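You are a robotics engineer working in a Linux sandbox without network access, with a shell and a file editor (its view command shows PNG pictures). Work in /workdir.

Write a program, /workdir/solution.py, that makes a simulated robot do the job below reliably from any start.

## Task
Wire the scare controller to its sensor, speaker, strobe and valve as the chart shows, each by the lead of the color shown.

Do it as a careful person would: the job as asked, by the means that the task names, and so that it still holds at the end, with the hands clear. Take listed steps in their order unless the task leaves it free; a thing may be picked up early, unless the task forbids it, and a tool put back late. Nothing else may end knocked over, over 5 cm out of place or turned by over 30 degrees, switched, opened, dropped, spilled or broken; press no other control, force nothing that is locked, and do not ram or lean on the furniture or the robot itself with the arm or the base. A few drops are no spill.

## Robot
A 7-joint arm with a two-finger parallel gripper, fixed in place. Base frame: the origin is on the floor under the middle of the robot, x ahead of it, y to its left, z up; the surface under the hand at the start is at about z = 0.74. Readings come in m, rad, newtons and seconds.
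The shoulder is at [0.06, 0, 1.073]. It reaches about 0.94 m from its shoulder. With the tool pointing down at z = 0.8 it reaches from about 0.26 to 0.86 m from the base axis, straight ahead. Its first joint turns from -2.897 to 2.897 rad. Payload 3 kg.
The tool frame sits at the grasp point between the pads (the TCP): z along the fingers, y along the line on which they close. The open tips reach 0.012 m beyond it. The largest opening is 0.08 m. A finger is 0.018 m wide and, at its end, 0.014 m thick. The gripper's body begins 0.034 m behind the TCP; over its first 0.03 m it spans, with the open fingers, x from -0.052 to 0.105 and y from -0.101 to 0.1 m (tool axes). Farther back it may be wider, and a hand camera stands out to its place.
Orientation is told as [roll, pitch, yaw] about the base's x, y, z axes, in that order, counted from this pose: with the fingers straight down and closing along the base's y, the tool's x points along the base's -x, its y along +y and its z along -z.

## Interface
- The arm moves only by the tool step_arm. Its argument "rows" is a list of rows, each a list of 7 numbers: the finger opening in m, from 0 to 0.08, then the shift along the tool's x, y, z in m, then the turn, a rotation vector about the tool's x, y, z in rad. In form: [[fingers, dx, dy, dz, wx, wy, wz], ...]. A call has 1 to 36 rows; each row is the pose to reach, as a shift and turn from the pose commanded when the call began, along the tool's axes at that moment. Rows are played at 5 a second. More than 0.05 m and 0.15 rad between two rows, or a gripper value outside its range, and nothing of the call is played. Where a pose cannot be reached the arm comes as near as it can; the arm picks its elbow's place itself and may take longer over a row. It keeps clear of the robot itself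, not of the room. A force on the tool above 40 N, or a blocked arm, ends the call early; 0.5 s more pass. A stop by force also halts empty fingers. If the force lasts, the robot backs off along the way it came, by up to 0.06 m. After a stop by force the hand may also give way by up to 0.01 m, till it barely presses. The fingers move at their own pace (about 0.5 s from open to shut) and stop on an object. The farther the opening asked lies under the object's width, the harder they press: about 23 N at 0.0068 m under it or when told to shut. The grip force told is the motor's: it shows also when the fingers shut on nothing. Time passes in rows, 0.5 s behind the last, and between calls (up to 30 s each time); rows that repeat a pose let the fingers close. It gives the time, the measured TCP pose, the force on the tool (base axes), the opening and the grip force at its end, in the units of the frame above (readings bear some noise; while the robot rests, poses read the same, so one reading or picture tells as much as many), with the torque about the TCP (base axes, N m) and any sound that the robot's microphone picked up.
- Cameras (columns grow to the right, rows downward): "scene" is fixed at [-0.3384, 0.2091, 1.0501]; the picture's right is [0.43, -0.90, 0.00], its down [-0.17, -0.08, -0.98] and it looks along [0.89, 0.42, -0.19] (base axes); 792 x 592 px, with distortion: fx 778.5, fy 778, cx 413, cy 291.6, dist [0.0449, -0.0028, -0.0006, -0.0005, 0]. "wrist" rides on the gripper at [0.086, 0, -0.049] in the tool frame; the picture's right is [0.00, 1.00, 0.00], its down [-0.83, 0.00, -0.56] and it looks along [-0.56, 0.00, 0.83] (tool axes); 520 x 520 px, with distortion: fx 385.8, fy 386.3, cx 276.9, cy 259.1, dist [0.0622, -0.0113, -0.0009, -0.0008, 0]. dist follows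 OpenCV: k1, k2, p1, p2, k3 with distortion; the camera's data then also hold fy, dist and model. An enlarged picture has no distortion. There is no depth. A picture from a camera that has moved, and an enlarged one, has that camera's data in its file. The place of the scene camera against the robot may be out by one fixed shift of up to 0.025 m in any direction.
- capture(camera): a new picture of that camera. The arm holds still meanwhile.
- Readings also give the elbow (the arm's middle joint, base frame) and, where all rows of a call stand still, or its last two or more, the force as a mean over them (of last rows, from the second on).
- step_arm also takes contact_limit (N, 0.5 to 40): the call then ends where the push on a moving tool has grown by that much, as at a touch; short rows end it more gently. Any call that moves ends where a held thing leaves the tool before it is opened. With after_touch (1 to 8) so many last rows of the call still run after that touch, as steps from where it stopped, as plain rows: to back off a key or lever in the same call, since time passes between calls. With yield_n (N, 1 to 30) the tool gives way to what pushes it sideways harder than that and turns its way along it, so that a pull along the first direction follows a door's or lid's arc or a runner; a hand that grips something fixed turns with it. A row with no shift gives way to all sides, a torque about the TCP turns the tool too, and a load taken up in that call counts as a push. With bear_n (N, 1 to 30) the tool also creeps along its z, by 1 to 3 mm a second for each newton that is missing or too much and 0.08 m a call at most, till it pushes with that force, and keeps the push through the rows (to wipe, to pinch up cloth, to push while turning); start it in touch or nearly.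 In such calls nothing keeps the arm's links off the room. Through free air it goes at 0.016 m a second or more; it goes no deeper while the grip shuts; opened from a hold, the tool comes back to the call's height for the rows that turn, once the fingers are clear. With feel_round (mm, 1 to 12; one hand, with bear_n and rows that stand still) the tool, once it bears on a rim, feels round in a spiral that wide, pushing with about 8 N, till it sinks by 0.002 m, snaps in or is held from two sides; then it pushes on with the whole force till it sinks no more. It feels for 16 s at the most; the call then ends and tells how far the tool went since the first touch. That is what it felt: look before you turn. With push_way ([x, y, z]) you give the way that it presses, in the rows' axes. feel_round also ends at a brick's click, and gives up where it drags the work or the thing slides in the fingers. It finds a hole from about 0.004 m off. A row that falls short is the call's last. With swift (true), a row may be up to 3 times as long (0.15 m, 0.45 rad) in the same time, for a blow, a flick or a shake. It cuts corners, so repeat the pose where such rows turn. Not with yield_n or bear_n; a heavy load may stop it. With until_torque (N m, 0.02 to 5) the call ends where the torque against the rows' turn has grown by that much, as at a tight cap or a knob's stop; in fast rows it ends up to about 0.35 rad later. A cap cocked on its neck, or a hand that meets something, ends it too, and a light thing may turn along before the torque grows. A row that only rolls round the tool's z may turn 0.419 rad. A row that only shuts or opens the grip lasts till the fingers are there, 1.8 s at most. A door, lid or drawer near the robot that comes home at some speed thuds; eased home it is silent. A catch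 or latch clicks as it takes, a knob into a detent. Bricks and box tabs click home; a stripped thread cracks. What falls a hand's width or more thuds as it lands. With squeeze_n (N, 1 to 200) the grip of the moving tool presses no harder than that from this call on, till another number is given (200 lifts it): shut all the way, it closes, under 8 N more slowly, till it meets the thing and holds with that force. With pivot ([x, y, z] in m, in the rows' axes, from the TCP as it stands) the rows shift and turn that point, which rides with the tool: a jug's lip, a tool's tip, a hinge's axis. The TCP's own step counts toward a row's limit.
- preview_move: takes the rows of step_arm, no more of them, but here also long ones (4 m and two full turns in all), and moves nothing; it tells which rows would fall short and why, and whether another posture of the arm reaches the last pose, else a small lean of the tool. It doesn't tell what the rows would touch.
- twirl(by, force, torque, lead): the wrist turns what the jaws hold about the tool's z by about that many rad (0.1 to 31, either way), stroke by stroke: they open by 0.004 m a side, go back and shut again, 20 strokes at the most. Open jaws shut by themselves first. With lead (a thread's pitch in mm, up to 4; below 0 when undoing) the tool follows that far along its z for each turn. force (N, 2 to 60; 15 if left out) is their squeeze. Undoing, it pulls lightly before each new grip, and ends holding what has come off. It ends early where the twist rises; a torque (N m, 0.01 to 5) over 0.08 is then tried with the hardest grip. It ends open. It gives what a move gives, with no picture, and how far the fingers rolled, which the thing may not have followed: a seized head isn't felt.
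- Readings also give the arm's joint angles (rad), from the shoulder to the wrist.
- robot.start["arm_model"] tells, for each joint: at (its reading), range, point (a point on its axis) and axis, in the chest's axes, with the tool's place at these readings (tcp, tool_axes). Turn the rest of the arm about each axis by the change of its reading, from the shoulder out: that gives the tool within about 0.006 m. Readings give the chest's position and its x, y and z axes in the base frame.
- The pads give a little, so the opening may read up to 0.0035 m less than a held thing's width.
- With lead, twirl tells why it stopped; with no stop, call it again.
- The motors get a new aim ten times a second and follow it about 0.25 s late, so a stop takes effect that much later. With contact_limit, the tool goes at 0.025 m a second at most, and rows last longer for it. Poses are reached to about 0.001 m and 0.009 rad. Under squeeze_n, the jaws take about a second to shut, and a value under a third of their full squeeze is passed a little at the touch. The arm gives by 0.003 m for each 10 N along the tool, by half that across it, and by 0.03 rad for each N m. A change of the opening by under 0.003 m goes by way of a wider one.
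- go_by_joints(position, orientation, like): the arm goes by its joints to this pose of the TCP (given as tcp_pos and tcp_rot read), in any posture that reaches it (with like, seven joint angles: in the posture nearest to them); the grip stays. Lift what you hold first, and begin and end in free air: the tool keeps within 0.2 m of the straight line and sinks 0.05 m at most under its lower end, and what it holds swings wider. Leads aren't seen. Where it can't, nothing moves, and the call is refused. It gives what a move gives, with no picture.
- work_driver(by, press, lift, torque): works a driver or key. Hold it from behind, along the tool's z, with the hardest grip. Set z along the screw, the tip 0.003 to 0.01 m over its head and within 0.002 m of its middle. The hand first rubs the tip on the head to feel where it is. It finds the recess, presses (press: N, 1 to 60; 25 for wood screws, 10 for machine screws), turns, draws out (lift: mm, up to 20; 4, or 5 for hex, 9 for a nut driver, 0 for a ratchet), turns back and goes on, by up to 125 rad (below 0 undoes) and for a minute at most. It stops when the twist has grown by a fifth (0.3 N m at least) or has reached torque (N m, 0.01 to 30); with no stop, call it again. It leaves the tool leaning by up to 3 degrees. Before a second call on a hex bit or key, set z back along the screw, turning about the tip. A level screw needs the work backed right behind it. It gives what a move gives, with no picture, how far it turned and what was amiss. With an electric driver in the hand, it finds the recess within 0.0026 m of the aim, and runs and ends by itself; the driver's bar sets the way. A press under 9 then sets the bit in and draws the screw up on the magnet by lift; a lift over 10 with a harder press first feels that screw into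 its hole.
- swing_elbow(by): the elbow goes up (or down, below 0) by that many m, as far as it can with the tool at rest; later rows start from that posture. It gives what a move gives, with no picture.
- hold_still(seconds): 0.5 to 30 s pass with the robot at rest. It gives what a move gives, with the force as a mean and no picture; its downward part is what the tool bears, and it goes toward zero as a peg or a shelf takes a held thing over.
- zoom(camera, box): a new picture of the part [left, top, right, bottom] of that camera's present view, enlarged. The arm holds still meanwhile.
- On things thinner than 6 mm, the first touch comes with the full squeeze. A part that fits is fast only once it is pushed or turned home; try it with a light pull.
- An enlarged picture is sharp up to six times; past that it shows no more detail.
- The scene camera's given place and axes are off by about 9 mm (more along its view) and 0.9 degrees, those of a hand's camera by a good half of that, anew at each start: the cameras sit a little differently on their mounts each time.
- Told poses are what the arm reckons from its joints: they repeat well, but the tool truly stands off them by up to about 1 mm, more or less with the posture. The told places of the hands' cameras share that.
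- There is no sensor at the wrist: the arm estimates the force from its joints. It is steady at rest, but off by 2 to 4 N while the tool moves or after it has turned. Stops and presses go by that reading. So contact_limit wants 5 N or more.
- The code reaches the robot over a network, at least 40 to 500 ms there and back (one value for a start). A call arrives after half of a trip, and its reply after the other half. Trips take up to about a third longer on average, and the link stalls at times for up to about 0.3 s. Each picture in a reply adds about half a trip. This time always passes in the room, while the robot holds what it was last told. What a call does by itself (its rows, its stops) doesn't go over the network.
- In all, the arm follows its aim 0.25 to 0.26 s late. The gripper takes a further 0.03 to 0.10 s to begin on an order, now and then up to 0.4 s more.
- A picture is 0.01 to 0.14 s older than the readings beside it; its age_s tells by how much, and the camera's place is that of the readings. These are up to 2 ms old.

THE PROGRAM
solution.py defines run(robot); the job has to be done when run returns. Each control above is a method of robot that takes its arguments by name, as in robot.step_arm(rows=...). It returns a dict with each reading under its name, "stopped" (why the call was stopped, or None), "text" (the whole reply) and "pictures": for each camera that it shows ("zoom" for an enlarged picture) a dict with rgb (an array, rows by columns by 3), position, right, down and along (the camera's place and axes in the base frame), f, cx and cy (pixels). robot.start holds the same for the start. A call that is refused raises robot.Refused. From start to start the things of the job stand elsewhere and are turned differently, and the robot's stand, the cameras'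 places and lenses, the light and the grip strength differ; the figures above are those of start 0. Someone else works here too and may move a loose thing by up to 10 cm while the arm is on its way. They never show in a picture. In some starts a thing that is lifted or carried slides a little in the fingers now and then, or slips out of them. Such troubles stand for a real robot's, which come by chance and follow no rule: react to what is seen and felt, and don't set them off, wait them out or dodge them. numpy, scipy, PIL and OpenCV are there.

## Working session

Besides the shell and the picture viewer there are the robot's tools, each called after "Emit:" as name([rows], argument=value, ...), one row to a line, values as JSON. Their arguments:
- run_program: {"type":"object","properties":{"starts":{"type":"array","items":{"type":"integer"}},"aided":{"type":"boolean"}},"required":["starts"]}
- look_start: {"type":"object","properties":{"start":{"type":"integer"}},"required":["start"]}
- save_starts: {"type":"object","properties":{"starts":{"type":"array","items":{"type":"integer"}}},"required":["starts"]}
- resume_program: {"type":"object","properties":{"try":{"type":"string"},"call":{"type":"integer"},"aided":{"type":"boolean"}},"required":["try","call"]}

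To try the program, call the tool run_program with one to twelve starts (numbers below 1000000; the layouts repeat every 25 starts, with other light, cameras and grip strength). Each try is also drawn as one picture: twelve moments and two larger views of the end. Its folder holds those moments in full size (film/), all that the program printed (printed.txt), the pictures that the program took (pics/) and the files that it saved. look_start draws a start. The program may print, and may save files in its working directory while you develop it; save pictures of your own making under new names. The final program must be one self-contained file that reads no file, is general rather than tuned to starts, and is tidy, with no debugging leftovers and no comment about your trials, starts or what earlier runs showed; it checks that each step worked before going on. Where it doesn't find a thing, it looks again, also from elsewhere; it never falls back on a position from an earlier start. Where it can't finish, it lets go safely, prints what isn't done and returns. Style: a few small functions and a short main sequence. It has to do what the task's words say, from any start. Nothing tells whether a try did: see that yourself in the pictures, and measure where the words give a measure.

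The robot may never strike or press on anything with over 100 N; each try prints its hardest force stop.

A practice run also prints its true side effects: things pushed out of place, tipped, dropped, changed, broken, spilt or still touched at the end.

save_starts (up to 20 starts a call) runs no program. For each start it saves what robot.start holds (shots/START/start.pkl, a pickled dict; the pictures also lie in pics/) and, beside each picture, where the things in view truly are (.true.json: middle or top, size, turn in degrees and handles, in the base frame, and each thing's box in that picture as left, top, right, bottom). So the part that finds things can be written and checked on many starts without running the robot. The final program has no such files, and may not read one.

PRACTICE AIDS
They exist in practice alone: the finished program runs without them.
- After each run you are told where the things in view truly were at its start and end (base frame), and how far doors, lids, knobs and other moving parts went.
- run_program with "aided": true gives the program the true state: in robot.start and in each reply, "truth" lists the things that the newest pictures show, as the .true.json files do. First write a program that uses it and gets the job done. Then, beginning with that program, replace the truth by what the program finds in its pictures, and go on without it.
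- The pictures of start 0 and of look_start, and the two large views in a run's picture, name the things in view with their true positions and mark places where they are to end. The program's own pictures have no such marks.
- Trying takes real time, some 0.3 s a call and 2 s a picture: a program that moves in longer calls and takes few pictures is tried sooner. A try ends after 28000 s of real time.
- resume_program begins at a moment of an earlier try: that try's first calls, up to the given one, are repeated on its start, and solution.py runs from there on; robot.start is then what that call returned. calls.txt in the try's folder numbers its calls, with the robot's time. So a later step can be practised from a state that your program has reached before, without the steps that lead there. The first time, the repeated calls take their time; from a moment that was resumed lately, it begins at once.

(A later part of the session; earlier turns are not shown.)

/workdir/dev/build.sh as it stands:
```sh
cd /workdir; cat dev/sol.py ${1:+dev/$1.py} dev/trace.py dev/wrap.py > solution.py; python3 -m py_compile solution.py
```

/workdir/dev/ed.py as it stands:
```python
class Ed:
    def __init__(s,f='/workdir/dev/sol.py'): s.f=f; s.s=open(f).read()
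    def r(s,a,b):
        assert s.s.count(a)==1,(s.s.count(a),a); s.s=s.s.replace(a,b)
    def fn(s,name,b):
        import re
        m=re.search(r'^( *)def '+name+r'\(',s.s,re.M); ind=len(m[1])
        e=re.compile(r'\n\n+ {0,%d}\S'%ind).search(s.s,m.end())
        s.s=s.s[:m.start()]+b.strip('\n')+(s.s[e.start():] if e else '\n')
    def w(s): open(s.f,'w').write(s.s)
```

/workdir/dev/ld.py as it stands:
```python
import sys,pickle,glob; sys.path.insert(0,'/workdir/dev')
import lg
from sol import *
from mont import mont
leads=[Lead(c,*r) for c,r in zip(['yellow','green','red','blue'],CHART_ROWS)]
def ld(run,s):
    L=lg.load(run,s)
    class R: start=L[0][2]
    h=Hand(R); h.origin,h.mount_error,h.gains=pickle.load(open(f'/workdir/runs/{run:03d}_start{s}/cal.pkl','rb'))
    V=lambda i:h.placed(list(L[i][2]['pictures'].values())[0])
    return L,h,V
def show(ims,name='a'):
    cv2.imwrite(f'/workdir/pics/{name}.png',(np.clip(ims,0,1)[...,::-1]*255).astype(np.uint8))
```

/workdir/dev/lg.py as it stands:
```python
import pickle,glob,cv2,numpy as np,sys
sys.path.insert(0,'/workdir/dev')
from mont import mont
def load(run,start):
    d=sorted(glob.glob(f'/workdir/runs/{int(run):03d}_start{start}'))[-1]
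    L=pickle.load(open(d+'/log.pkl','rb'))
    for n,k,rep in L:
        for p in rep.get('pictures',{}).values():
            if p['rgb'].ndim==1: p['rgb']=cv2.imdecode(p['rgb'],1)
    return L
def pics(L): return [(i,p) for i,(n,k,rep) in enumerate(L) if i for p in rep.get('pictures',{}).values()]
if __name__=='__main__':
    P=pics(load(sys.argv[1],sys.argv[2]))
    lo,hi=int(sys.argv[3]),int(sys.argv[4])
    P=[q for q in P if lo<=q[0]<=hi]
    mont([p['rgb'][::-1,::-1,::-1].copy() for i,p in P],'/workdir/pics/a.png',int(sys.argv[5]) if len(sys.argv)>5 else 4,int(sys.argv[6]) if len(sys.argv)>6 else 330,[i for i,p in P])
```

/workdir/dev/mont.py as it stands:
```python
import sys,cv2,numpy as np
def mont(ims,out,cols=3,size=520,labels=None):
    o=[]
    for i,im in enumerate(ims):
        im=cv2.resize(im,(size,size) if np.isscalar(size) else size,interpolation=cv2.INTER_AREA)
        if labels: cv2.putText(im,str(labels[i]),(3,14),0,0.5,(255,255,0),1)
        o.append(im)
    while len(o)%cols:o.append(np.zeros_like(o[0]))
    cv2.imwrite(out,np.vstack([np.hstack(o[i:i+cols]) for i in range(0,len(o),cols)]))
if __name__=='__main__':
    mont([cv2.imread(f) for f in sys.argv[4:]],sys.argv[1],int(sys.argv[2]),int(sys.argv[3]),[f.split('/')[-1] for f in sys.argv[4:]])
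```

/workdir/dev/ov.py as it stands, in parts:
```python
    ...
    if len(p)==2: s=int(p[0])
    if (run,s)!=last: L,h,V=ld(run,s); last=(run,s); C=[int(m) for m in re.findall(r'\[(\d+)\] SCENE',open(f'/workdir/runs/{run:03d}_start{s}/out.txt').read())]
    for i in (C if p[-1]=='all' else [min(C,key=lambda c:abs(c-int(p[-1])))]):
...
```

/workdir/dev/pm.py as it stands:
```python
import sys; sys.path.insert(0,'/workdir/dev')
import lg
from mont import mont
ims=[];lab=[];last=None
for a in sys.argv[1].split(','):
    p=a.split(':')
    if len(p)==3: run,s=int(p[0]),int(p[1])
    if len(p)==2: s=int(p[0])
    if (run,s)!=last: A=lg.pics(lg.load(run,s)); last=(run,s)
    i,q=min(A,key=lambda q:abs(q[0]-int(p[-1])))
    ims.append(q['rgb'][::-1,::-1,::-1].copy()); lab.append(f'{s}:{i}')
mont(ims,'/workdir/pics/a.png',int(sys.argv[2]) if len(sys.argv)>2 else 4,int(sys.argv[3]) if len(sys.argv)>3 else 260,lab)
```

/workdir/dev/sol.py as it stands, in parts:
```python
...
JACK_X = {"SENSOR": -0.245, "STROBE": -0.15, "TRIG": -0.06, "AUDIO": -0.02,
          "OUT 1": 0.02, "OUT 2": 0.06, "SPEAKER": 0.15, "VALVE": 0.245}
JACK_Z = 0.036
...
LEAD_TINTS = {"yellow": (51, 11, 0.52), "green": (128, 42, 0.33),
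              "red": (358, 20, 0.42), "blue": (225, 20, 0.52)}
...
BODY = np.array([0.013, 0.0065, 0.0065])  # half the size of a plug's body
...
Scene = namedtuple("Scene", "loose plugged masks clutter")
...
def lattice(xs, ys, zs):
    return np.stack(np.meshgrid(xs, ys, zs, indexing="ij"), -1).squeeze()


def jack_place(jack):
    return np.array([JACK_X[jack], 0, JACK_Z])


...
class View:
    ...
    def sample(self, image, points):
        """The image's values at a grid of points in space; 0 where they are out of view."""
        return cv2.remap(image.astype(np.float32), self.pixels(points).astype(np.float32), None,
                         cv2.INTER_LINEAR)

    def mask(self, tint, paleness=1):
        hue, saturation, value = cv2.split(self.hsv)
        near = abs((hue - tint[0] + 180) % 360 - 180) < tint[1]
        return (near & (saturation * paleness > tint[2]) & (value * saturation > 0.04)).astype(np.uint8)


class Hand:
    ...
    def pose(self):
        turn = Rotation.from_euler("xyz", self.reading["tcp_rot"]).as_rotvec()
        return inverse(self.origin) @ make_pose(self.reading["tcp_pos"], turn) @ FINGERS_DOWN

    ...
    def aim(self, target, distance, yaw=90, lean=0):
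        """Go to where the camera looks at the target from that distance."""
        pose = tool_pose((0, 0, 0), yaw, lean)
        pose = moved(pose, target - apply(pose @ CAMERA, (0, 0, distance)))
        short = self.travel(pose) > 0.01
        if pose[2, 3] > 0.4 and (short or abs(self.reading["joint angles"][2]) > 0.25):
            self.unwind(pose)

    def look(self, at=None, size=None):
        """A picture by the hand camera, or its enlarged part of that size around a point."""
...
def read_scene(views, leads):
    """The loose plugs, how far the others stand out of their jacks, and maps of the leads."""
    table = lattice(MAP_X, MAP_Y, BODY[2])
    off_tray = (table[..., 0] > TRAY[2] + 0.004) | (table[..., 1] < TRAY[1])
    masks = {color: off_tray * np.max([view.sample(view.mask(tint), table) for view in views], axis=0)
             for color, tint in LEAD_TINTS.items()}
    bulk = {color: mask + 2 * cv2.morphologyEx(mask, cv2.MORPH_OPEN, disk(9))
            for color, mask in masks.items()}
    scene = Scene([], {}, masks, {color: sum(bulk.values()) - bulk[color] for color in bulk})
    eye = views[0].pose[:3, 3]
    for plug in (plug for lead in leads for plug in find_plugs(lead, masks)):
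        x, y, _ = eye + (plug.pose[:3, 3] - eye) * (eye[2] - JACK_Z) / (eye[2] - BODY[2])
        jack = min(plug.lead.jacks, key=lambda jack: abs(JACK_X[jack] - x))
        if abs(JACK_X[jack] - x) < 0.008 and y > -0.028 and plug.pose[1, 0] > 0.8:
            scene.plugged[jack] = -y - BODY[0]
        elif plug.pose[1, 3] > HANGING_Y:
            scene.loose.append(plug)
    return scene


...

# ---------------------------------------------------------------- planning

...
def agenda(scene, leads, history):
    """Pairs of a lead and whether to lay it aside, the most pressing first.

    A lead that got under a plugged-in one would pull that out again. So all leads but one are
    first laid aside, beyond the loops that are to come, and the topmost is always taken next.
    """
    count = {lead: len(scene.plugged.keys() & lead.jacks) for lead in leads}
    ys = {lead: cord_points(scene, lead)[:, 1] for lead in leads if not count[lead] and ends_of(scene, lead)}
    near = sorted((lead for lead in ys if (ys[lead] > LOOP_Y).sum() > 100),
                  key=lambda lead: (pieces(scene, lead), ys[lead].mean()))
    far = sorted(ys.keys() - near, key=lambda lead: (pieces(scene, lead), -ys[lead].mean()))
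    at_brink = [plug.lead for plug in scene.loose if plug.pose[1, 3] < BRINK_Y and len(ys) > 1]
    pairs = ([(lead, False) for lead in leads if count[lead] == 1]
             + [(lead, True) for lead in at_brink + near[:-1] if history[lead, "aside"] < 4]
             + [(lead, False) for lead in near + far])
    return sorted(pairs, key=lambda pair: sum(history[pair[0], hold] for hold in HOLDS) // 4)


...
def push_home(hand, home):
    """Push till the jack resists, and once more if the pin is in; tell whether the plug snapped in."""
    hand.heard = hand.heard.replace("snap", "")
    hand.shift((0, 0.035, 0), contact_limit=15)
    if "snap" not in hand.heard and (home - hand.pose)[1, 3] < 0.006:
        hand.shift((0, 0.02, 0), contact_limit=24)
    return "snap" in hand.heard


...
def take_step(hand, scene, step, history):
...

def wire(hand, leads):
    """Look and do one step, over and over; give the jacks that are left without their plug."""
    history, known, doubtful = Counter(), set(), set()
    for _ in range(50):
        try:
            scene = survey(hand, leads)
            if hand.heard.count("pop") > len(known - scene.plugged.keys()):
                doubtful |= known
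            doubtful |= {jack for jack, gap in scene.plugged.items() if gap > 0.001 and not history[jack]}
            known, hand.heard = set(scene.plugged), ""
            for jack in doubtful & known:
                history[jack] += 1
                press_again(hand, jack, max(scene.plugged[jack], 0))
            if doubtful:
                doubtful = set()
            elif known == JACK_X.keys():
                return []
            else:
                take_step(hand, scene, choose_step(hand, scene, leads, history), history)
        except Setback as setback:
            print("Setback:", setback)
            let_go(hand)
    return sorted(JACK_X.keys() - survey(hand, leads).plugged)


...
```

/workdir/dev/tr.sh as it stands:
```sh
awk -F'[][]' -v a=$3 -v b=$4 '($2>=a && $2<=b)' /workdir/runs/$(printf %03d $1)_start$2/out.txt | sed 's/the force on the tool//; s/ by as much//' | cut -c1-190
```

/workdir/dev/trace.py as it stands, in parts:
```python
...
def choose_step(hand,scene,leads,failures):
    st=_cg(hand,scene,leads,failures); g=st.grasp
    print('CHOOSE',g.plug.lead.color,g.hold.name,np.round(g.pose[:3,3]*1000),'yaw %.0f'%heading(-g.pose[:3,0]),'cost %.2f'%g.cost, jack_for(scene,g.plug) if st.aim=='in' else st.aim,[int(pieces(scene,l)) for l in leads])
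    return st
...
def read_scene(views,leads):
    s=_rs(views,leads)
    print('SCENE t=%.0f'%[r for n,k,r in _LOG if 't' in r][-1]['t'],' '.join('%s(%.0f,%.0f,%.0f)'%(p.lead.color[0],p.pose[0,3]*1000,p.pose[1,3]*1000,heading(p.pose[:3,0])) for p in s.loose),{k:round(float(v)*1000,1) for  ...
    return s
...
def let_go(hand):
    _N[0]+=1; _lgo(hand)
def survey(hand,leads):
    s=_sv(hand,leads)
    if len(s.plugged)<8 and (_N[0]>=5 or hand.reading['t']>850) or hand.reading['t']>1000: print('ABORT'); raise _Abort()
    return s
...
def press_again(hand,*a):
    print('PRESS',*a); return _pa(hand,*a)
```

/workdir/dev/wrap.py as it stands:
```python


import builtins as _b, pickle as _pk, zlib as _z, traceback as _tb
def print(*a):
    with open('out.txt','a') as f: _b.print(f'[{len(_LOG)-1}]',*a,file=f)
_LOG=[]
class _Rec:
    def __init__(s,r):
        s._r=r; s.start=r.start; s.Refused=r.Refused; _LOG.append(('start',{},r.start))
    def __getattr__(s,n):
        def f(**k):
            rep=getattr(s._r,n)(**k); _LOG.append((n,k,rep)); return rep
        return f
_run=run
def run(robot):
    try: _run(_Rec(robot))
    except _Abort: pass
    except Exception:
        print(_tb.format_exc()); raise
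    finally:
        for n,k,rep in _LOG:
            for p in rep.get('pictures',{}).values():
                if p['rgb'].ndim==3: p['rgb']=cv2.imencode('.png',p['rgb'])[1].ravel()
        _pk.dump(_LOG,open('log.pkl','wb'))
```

View /workdir/pics/a.png

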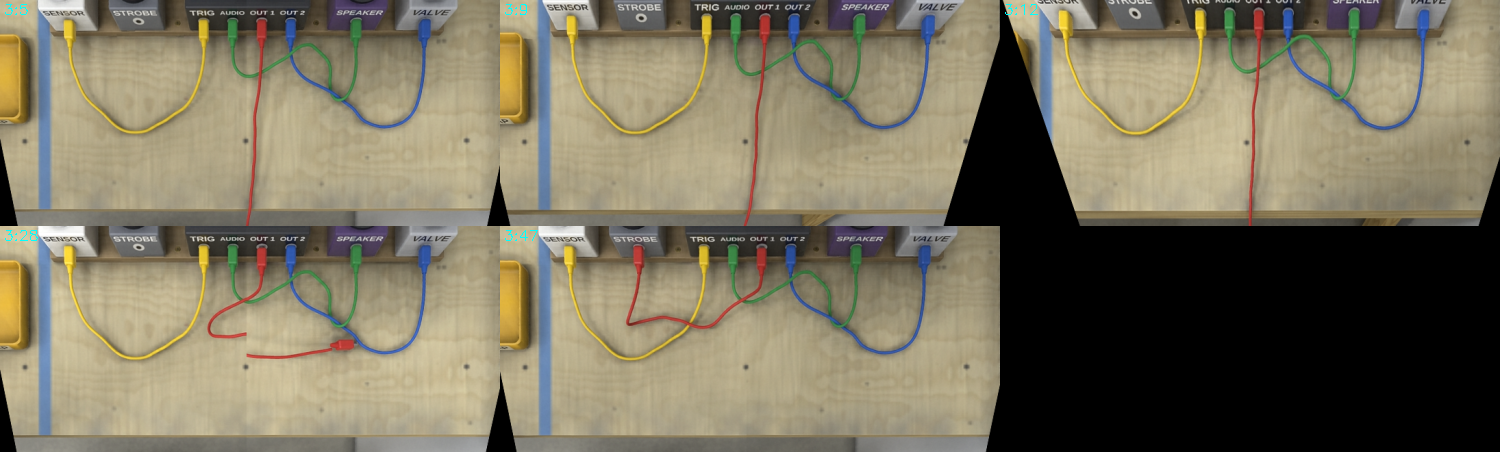

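```bash
cd /workdir/dev && cat > t1.py <<'E'
from ld import *
import re,collections
L,h,V=ld(15,3)
for i in range(17,28):
    if 'heard' in L[i][2]: print(i,L[i][2]['text'][:600])
D=collections.defaultdict(list)
ys=np.arange(-.02,.006,.0001)
for run,s in [(15,3)]+[(13,k) for k in (0,2,3,4,5,7,8,9,11)]+[(12,k) for k in (1,3,5,8,11,12)]:
    L,h,V=ld(run,s)
    for l in open(f'/workdir/runs/{run:03d}_start{s}/out.txt'):
        if 'SCENE' in l:
            i=int(l[1:l.index(']')]); pl=eval(l[l.index('{'):]); vs=[V(i-1),V(i)]
            o={}
            for lead in leads:
                for j in lead.jacks:
                    if j in pl:
                        v=vs[JACK_X[j]>0]
                        strip=jack_place(j)+lattice(np.linspace(-.003,.003,7),ys,.005)
                        m=v.sample(v.mask(LEAD_TINTS[lead.color]),strip).mean(0)>.5
                        g=-ys[m].max(initial=-.02)*1000
                        D[j].append(g); o[j]=round(float(g),1)
            if max(o.values(),default=0)>1.2: print(run,s,i,np.round(vs[0].pose[:3,3],2),o)
for j in JACK_X: print(j,len(D[j]),np.percentile(D[j],[0,5,50,95,99]).round(1))
E
python3 t1.py
```

```text
26 t: 577.8
tcp_pos: [0.3543, 0.3383, 1.2187]
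tcp_rot: [-0.002, 0.257, 1.562]
force: [1.5, 1.0, -1.5]
wrist_torque: [-0.25, 0.19, -0.13]
grip_width: 0.08
finger_force: 0.1
joint angles: [1.026, -0.218, -0.087, 1.904, -0.169, 1.663, -0.616]
elbow: [0.0721, 0.0059, 1.399]
joints allow a turn about the tool's z of: [2.793, -2.967]
chest position: [-0.0001, -0.0002, 1.0731]
chest axes: [[1.0, 0.0, 0.0], [0.0, 1.0, 0.0], [0.0, 0.0, 1.0]]
heard: thud
15 3 12 [ 0.06 -0.46  0.49] {'TRIG': 0.7, 'SENSOR': 1.2, 'AUDIO': 1.4, 'SPEAKER': 0.8, 'OUT 1': 0.5, 'OUT 2': 1.4, 'VALVE': 1.4}
15 3 28 [-0.01 -0.32  0.56] {'TRIG': 0.4, 'SENSOR': 1.0, 'AUDIO': 0.3, 'SPEAKER': 0.7, 'OUT 1': 3.1, 'OUT 2': 1.1, 'VALVE': 1.2}
15 3 47 [-0.01 -0.32  0.56] {'TRIG': 1.1, 'SENSOR': 1.0, 'AUDIO': 0.7, 'SPEAKER': 0.4, 'OUT 1': 3.5, 'STROBE': 1.0, 'OUT 2': 0.4, 'VALVE': 1.3}
13 2 132 [-0.01 -0.32  0.55] {'VALVE': 1.6}
13 2 152 [-0.01 -0.32  0.55] {'OUT 2': 2.1, 'VALVE': 1.8}
13 2 172 [-0.01 -0.32  0.55] {'OUT 1': -4.3, 'OUT 2': 1.9, 'VALVE': 1.9}
13 2 191 [-0.01 -0.32  0.55] {'OUT 1': -4.0, 'OUT 2': 1.3, 'VALVE': 1.9}
13 2 210 [-0.01 -0.32  0.55] {'OUT 1': -4.6, 'STROBE': 0.7, 'OUT 2': 1.3, 'VALVE': 1.3}
13 2 235 [-0.01 -0.32  0.55] {'OUT 1': -3.9, 'STROBE': 1.2, 'OUT 2': 1.6, 'VALVE': 2.0}
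13 2 254 [-0.01 -0.32  0.55] {'SPEAKER': 1.1, 'OUT 1': -3.9, 'STROBE': 0.8, 'OUT 2': 1.7, 'VALVE': 1.5}
13 2 275 [-0.01 -0.32  0.55] {'AUDIO': 0.7, 'SPEAKER': 1.1, 'OUT 1': -4.4, 'STROBE': 0.9, 'OUT 2': 1.6, 'VALVE': 1.5}
13 2 295 [-0.01 -0.32  0.55] {'SENSOR': 0.3, 'AUDIO': 0.8, 'SPEAKER': 1.0, 'OUT 1': 0.9, 'STROBE': 0.8, 'OUT 2': 1.3, 'VALVE': 1.5}
13 2 314 [-0.01 -0.32  0.55] {'TRIG': 0.7, 'SENSOR': 0.7, 'AUDIO': 1.0, 'SPEAKER': 1.0, 'OUT 1': -4.5, 'STROBE': 1.1, 'OUT 2': 1.4, 'VALVE': 1.6}
13 3 132 [-0.01 -0.32  0.56] {'VALVE': 1.7}
13 3 229 [-0.01 -0.32  0.56] {'SENSOR': 1.3, 'AUDIO': 1.2, 'SPEAKER': 1.1, 'OUT 2': 1.2, 'VALVE': 1.0}
13 3 295 [-0.01 -0.32  0.56] {'TRIG': 0.5, 'SENSOR': 1.3, 'AUDIO': 1.0, 'SPEAKER': 1.0, 'OUT 1': -4.4, 'OUT 2': 0.9, 'VALVE': 1.0}
13 3 313 [-0.01 -0.32  0.56] {'TRIG': 1.2, 'SENSOR': 1.3, 'AUDIO': -3.9, 'SPEAKER': 1.0, 'OUT 1': -4.2, 'OUT 2': 1.2, 'VALVE': 0.8}
13 5 295 [-0.01 -0.32  0.55] {'TRIG': 1.0, 'SENSOR': 0.9, 'AUDIO': 0.8, 'SPEAKER': 0.3, 'STROBE': 1.3, 'OUT 2': 0.6, 'VALVE': 0.8}
13 5 315 [-0.01 -0.32  0.54] {'TRIG': 0.7, 'SENSOR': 1.4, 'AUDIO': 0.7, 'SPEAKER': 0.1, 'OUT 1': 0.0, 'STROBE': 0.9, 'OUT 2': -4.5, 'VALVE': 0.2}
13 7 171 [-0.01 -0.32  0.55] {'AUDIO': 0.5, 'OUT 2': 0.4, 'VALVE': 1.3}
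13 7 272 [-0.01 -0.32  0.55] {'TRIG': 0.5, 'SENSOR': -0.2, 'AUDIO': 0.0, 'SPEAKER': 0.6, 'OUT 2': 0.6, 'VALVE': 1.4}
13 8 175 [-0.01 -0.32  0.55] {'TRIG': -3.5, 'SENSOR': 1.6, 'AUDIO': 0.6, 'SPEAKER': 0.2}
13 11 205 [-0.01 -0.32  0.54] {'SENSOR': 0.7, 'AUDIO': 1.3, 'SPEAKER': 0.7}
13 11 244 [-0.01 -0.32  0.54] {'TRIG': -3.7, 'SENSOR': 1.2, 'AUDIO': 1.2, 'SPEAKER': 1.2, 'VALVE': 1.4}
13 11 262 [-0.01 -0.32  0.54] {'TRIG': -3.6, 'SENSOR': 0.7, 'AUDIO': 1.4, 'SPEAKER': 1.4, 'OUT 2': -4.1, 'VALVE': 1.9}
13 11 280 [-0.01 -0.32  0.54] {'TRIG': -3.6, 'SENSOR': 0.7, 'AUDIO': 0.8, 'SPEAKER': 1.4, 'OUT 2': 1.4, 'VALVE': 1.5}
13 11 301 [-0.01 -0.32  0.54] {'TRIG': -3.5, 'SENSOR': 0.7, 'AUDIO': 0.6, 'SPEAKER': 1.3, 'STROBE': 1.0, 'OUT 2': -4.5, 'VALVE': 1.3}
13 11 321 [-0.01 -0.32  0.54] {'TRIG': -4.2, 'SENSOR': 0.6, 'AUDIO': 0.6, 'SPEAKER': 1.2, 'OUT 1': -4.7, 'STROBE': 1.0, 'OUT 2': -4.5, 'VALVE': 1.6}
12 1 127 [-0.01 -0.32  0.55] {'OUT 2': 1.3, 'VALVE': 1.8}
12 1 147 [-0.01 -0.32  0.55] {'STROBE': 0.3, 'OUT 2': 0.7, 'VALVE': 1.3}
12 3 229 [-0.01 -0.32  0.56] {'TRIG': 1.0, 'SENSOR': 1.3, 'OUT 1': -4.6, 'STROBE': 1.1, 'OUT 2': 0.3, 'VALVE': 0.1}
12 3 269 [-0.01 -0.32  0.56] {'TRIG': 0.8, 'SENSOR': 1.5, 'SPEAKER': 0.4, 'OUT 1': -4.6, 'STROBE': 1.1, 'OUT 2': 0.6, 'VALVE': 0.9}
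12 5 165 [-0.01 -0.32  0.55] {'SENSOR': 1.4}
12 5 227 [-0.01 -0.32  0.55] {'TRIG': 1.3, 'SENSOR': 0.6, 'VALVE': 0.6}
12 5 269 [-0.01 -0.32  0.54] {'TRIG': 1.2, 'SENSOR': 1.6, 'STROBE': 0.8, 'OUT 2': 0.8, 'VALVE': 0.5}
12 5 289 [-0.01 -0.32  0.55] {'TRIG': 0.9, 'SENSOR': 0.7, 'STROBE': 1.1, 'OUT 2': 1.5, 'VALVE': 1.4}
12 5 405 [-0.01 -0.32  0.54] {'TRIG': 1.1, 'SENSOR': 1.3, 'OUT 1': 0.9, 'STROBE': 1.2, 'OUT 2': -4.1, 'VALVE': 1.7}
12 11 251 [-0.01 -0.32  0.54] {'TRIG': -3.9, 'SENSOR': 0.5, 'AUDIO': 0.6, 'OUT 1': -4.9, 'STROBE': 1.1, 'VALVE': 3.0}
12 11 261 [-0.01 -0.32  0.54] {'TRIG': -4.1, 'SENSOR': 0.2, 'AUDIO': 0.6, 'OUT 1': -5.1, 'STROBE': 1.0, 'VALVE': 2.8}
12 11 271 [-0.01 -0.32  0.54] {'TRIG': -3.9, 'SENSOR': 0.1, 'AUDIO': 0.2, 'OUT 1': -5.4, 'STROBE': 0.9, 'VALVE': 2.8}
12 11 281 [-0.01 -0.32  0.54] {'TRIG': -3.3, 'SENSOR': 0.7, 'AUDIO': 1.0, 'OUT 1': -4.6, 'STROBE': 1.2, 'VALVE': 3.4}
12 11 291 [-0.01 -0.32  0.54] {'TRIG': -3.3, 'SENSOR': 1.1, 'AUDIO': 1.0, 'OUT 1': -4.4, 'STROBE': 1.1, 'VALVE': 3.4}
12 11 301 [-0.01 -0.32  0.54] {'TRIG': -4.1, 'SENSOR': 0.2, 'AUDIO': 0.8, 'OUT 1': -5.2, 'STROBE': 0.8, 'VALVE': 3.0}
12 11 350 [-0.01 -0.32  0.54] {'TRIG': -3.3, 'SENSOR': 0.9, 'AUDIO': 1.0, 'OUT 1': -4.7, 'STROBE': 1.5, 'OUT 2': -4.1, 'VALVE': 1.1}
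12 12 117 [-0.01 -0.32  0.55] {'VALVE': 1.6}
12 12 136 [-0.01 -0.32  0.55] {'OUT 2': 0.1, 'VALVE': 1.4}
12 12 157 [-0.01 -0.32  0.55] {'SENSOR': 0.3, 'OUT 2': 0.0, 'VALVE': 1.6}
12 12 179 [-0.01 -0.32  0.55] {'TRIG': 0.9, 'SENSOR': 0.7, 'OUT 2': -0.1, 'VALVE': 1.8}
12 12 199 [-0.01 -0.32  0.55] {'TRIG': 0.8, 'SENSOR': 0.2, 'STROBE': 0.1, 'OUT 2': 0.3, 'VALVE': 1.8}
12 12 241 [-0.01 -0.32  0.55] {'TRIG': 0.4, 'SENSOR': 0.2, 'SPEAKER': 0.3, 'OUT 1': 0.1, 'STROBE': 0.2, 'OUT 2': 0.1, 'VALVE': 1.5}
12 12 255 [-0.01 -0.32  0.55] {'TRIG': 0.3, 'SENSOR': 0.7, 'SPEAKER': 0.2, 'OUT 1': 0.2, 'STROBE': 0.0, 'OUT 2': -4.4, 'VALVE': 1.5}
12 12 277 [-0.01 -0.32  0.55] {'TRIG': 0.3, 'SENSOR': 0.8, 'AUDIO': -4.3, 'SPEAKER': 0.2, 'OUT 1': 0.6, 'STROBE': 0.5, 'OUT 2': 0.4, 'VALVE': 1.4}
SENSOR 146 [-1.  -0.5  0.6  1.3  1.6]
STROBE 128 [-1.2 -0.7  0.2  1.1  1.3]
TRIG 123 [-4.9 -4.2  0.1  1.1  1.2]
AUDIO 86 [-5.8 -5.3  0.5  1.2  1.4]
OUT 1 127 [-5.9 -5.9 -4.9  0.9  2.6]
OUT 2 99 [-5.8 -4.9  0.3  1.5  1.9]
SPEAKER 87 [-0.6 -0.4  0.3  1.2  1.4]
VALVE 120 [-0.5  0.2  0.9  2.   3.3]
```

```bash
cd /workdir/dev && python3 - <<'E'
from ed import *
e=Ed()
e.r('''    """The loose plugs, how far the others stand out of their jacks, and maps of the leads."""''','''    """The loose plugs, the jacks that hold their plug, and maps of the leads."""''')
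e.r('Scene([], {}, masks,','Scene([], set(), masks,')
e.r('scene.plugged[jack] = -y - BODY[0]','scene.plugged.add(jack)')
e.r('len(scene.plugged.keys() & lead.jacks)','len(scene.plugged.intersection(lead.jacks))')
e.r('''# ---------------------------------------------------------------- planning''','''def standing_out(hand, leads):
    """Look closely at each plug in its jack; give the gaps of those that aren't home."""
    colors, gaps = {jack: lead.color for lead in leads for jack in lead.jacks}, {}
    ys = np.arange(-0.02, 0.006, 0.0001)
    for jack, x in JACK_X.items():
        hand.aim((0.7 * x, 0, JACK_Z), 0.28, lean=3)
        view = hand.look(jack_place(jack), 0.06)
        top = jack_place(jack) + lattice(np.linspace(-0.003, 0.003, 7), ys, 0.0048)
        gaps[jack] = -ys[np.argmin(view.sample(view.mask(LEAD_TINTS[colors[jack]]), top).mean(0) > 0.5)]
    print('GAPS', {k: round(float(v) * 1000, 1) for k, v in gaps.items()})
    return {jack: gap for jack, gap in gaps.items() if gap > 0.001}


# ---------------------------------------------------------------- planning''')
e.fn('wire','''
def wire(hand, leads):
    """Look and do one step, over and over; give the jacks that are left without their plug."""
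    history = Counter()
    for _ in range(50):
        try:
            scene = survey(hand, leads)
            if scene.plugged != JACK_X.keys():
                take_step(hand, scene, choose_step(hand, scene, leads, history), history)
                continue
            gaps = standing_out(hand, leads)
            if all(history[jack] >= 2 for jack in gaps):
                return sorted(gaps)
            for jack, gap in gaps.items():
                history[jack] += 1
                press_again(hand, jack, gap)
        except Setback as setback:
            print("Setback:", setback)
            let_go(hand)
    return sorted(JACK_X.keys() - survey(hand, leads).plugged)
''')
e.r('''    hand.heard = hand.heard.replace("snap", "")''','''    hand.heard = ""''')
e.w()
t=Ed('/workdir/dev/trace.py')
t.r("{k:round(float(v)*1000,1) for k,v in s.plugged.items()}","{k:0 for k in sorted(s.plugged)}")
t.w()
E
sh build.sh res
```

```text
(no output)
```

Emit:
resume_program(try="013_start3", call=284)

```text
start 3: the program ran to its end; ended at 666 s after 94 calls; force stops 0; side effects: none; picture: runs/016_start3/film.png
truly, at the start (base frame, m): yellow lead middle [0.414, 0.456, 0.743]; yellow plug middle [0.232, 0.432, 0.746], turned -15.0 degrees; yellow plug middle [0.595, 0.48, 0.746], turned 15.0 degrees; green lead middle [0.439, 0.568, 0.743]; green plug middle [0.257, 0.565, 0.747], turned 6.0 degrees; green plug middle [0.621, 0.565, 0.746], turned 13.0 degrees; red lead middle [0.38, 0.392, 0.743]; red plug middle [0.201, 0.374, 0.746], turned 3.0 degrees; red plug middle [0.56, 0.41, 0.746], turned -14.0 degrees; blue lead middle [0.312, 0.571, 0.744]; blue plug middle [0.132, 0.568, 0.746], turned 98.0 degrees; blue plug middle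 [0.492, 0.58, 0.747], turned 7.0 degrees
truly, at the end (base frame, m): yellow lead middle [0.205, 0.493, 0.759]; yellow plug middle [0.12, 0.579, 0.776], turned 165.0 degrees; yellow plug middle [0.305, 0.579, 0.776], turned -78.0 degrees; green lead middle [0.445, 0.529, 0.768]; green plug middle [0.345, 0.579, 0.776], turned 67.0 degrees; green plug middle [0.515, 0.579, 0.776], turned -62.0 degrees; red lead middle [0.28, 0.502, 0.762]; red plug middle [0.215, 0.577, 0.776], turned 99.0 degrees; red plug middle [0.385, 0.577, 0.776], turned 130.0 degrees; blue lead middle [0.534, 0.498, 0.758]; blue plug middle [0.425, 0.577, 0.776], turned 94.0 degrees; blue plug middle [0.61, 0.577, 0.776], turned -51.0 degrees; wiring chart middle [0.483, 0.877, 0.873], turned -7.0 degrees
```

```bash
cd /workdir/dev && sh tr.sh 16 3 26 100 | grep -v "w 0.08"; python3 pm.py 16:3:49,51,53,55,57,59,61,63 8 190
```

```text
[28] SCENE t=578 r(144,-237,-30) {'AUDIO': 0, 'OUT 1': 0, 'OUT 2': 0, 'SENSOR': 0, 'SPEAKER': 0, 'TRIG': 0, 'VALVE': 0}
[28] CHOOSE red sides [ 140. -234.   16.] yaw -30 cost -5.51 STROBE [1, 3, 1, 3]
[29]    mv [ 139.6 -235.   109.9] yaw -30  F [1.4, -0.2, 3.4] w 0.0237  
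[30]   fit red [ 144.1 -236.8    6.3] hd -30 d [ 0.   0.2 -0.2] [ 1.   1.8 -0.4]
[31]    mv [ 140.1 -234.3   41.4] yaw -30  F [1.6, -0.2, 2.1] w 0.0237  
[32]    mv [ 140.2 -234.5   32.3] yaw -31  F [-1.4, 1.8, 1.3] w 0.0237  
[33]    mv [ 139.5 -234.3   16. ] yaw -31  F [0.5, -1.1, -0.5] w 0.0237  
[34]    mv [ 139.5 -234.4   16. ] yaw -31  F [0.6, -1.4, -0.2] w 0.0121  
[35]    mv [ 126.1 -226.6   79.7] yaw -31  F [1.4, -1.4, -0.6] w 0.0121  
[36]    mv [-149.7  -75.6   80.3] yaw 90  F [0.8, -1.3, -2.6] w 0.0121  
[37]    mv [-149.8  -46.7   44.5] yaw 90  F [0.4, -1.7, -2.6] w 0.0121  
[38]   fit red [-150.   -40.3   34.4] hd 90 d [ 1.2  0.2 -0.6] [ 0.1 -0.3  0.1]
[39]    mv [-150.3  -34.8   46. ] yaw 89  F [0.4, -1.0, 0.5] w 0.0121  
[40]    mv [-149.2  -35.3   46.8] yaw 90  F [0.4, 1.7, 0.3] w 0.0121  
[41]    mv [-150.2  -35.7   45.6] yaw 90  F [-0.1, -0.6, -1.4] w 0.0121  
[42]    mv [-150.1  -17.7   46. ] yaw 90 row 17:  changed  F [-1.0, 0.2, 0.4] w 0.0121 snap 
[42] PUSH True [-0.3  1.6 -0.1]
[43]    mv [-150.1  -17.8   46. ] yaw 90  F [-0.3, 0.4, 0.0] w 0.0221  
[44]    mv [-149.7  -17.6   57.7] yaw 90  F [0.1, -0.8, 0.0] w 0.0221  
[45]    mv [-150.2  -17.9  109.6] yaw 90  F [-1.0, 0.3, 0.1] w 0.0221  
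[49] SCENE t=618  {'AUDIO': 0, 'OUT 1': 0, 'OUT 2': 0, 'SENSOR': 0, 'SPEAKER': 0, 'STROBE': 0, 'TRIG': 0, 'VALVE': 0}
[65] GAPS {'SENSOR': 0.5, 'STROBE': 0.0, 'TRIG': -0.1, 'AUDIO': -0.1, 'OUT 1': 3.3, 'OUT 2': 0.0, 'SPEAKER': 0.1, 'VALVE': 0.2}
[65] PRESS OUT 1 0.0033000000000001015
[66]    mv [ 18.8 -21.7 109.8] yaw 90  F [-0.7, -0.8, 0.8] w 0.0224  
[67]    mv [ 21.1 -20.7  44.9] yaw 90  F [0.3, -0.2, -1.6] w 0.0224  
[68]    mv [ 19.6 -21.3  45.5] yaw 90  F [-0.6, 1.5, 0.0] w 0.0224  
[69]    mv [ 19.8 -21.5  45.3] yaw 90  F [0.0, 0.8, 0.7] w 0.0123  
[70]    mv [ 20.  -17.3  45.2] yaw 90 row 8:  changed a F [0.0, -1.1, -0.7] w 0.0123  
[71]    mv [ 20.1 -17.4  45.2] yaw 90 row 7:  changed a F [-0.4, -4.7, 2.7] w 0.0123  
[71] PUSH False [ 0.1  3.9 -0.1]
[72]    mv [ 19.9 -16.4  45.1] yaw 90  F [-0.1, 0.0, 0.8] w 0.0222  
[73]    mv [ 19.8 -16.9  57.2] yaw 90  F [0.0, 0.8, 0.5] w 0.0222  
[74]    mv [ 19.7 -17.9 110. ] yaw 90  F [0.0, 0.1, 0.6] w 0.0222  
[78] SCENE t=652  {'AUDIO': 0, 'OUT 1': 0, 'OUT 2': 0, 'SENSOR': 0, 'SPEAKER': 0, 'STROBE': 0, 'TRIG': 0, 'VALVE': 0}
[94] GAPS {'SENSOR': 0.1, 'STROBE': -0.2, 'TRIG': 0.3, 'AUDIO': 0.0, 'OUT 1': -0.1, 'OUT 2': 0.0, 'SPEAKER': 0.1, 'VALVE': 0.4}
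[94] done []
```

```bash
cd /workdir/dev && cp sol.py sol_v3.py && sh build.sh
```

```text
(no output)
```

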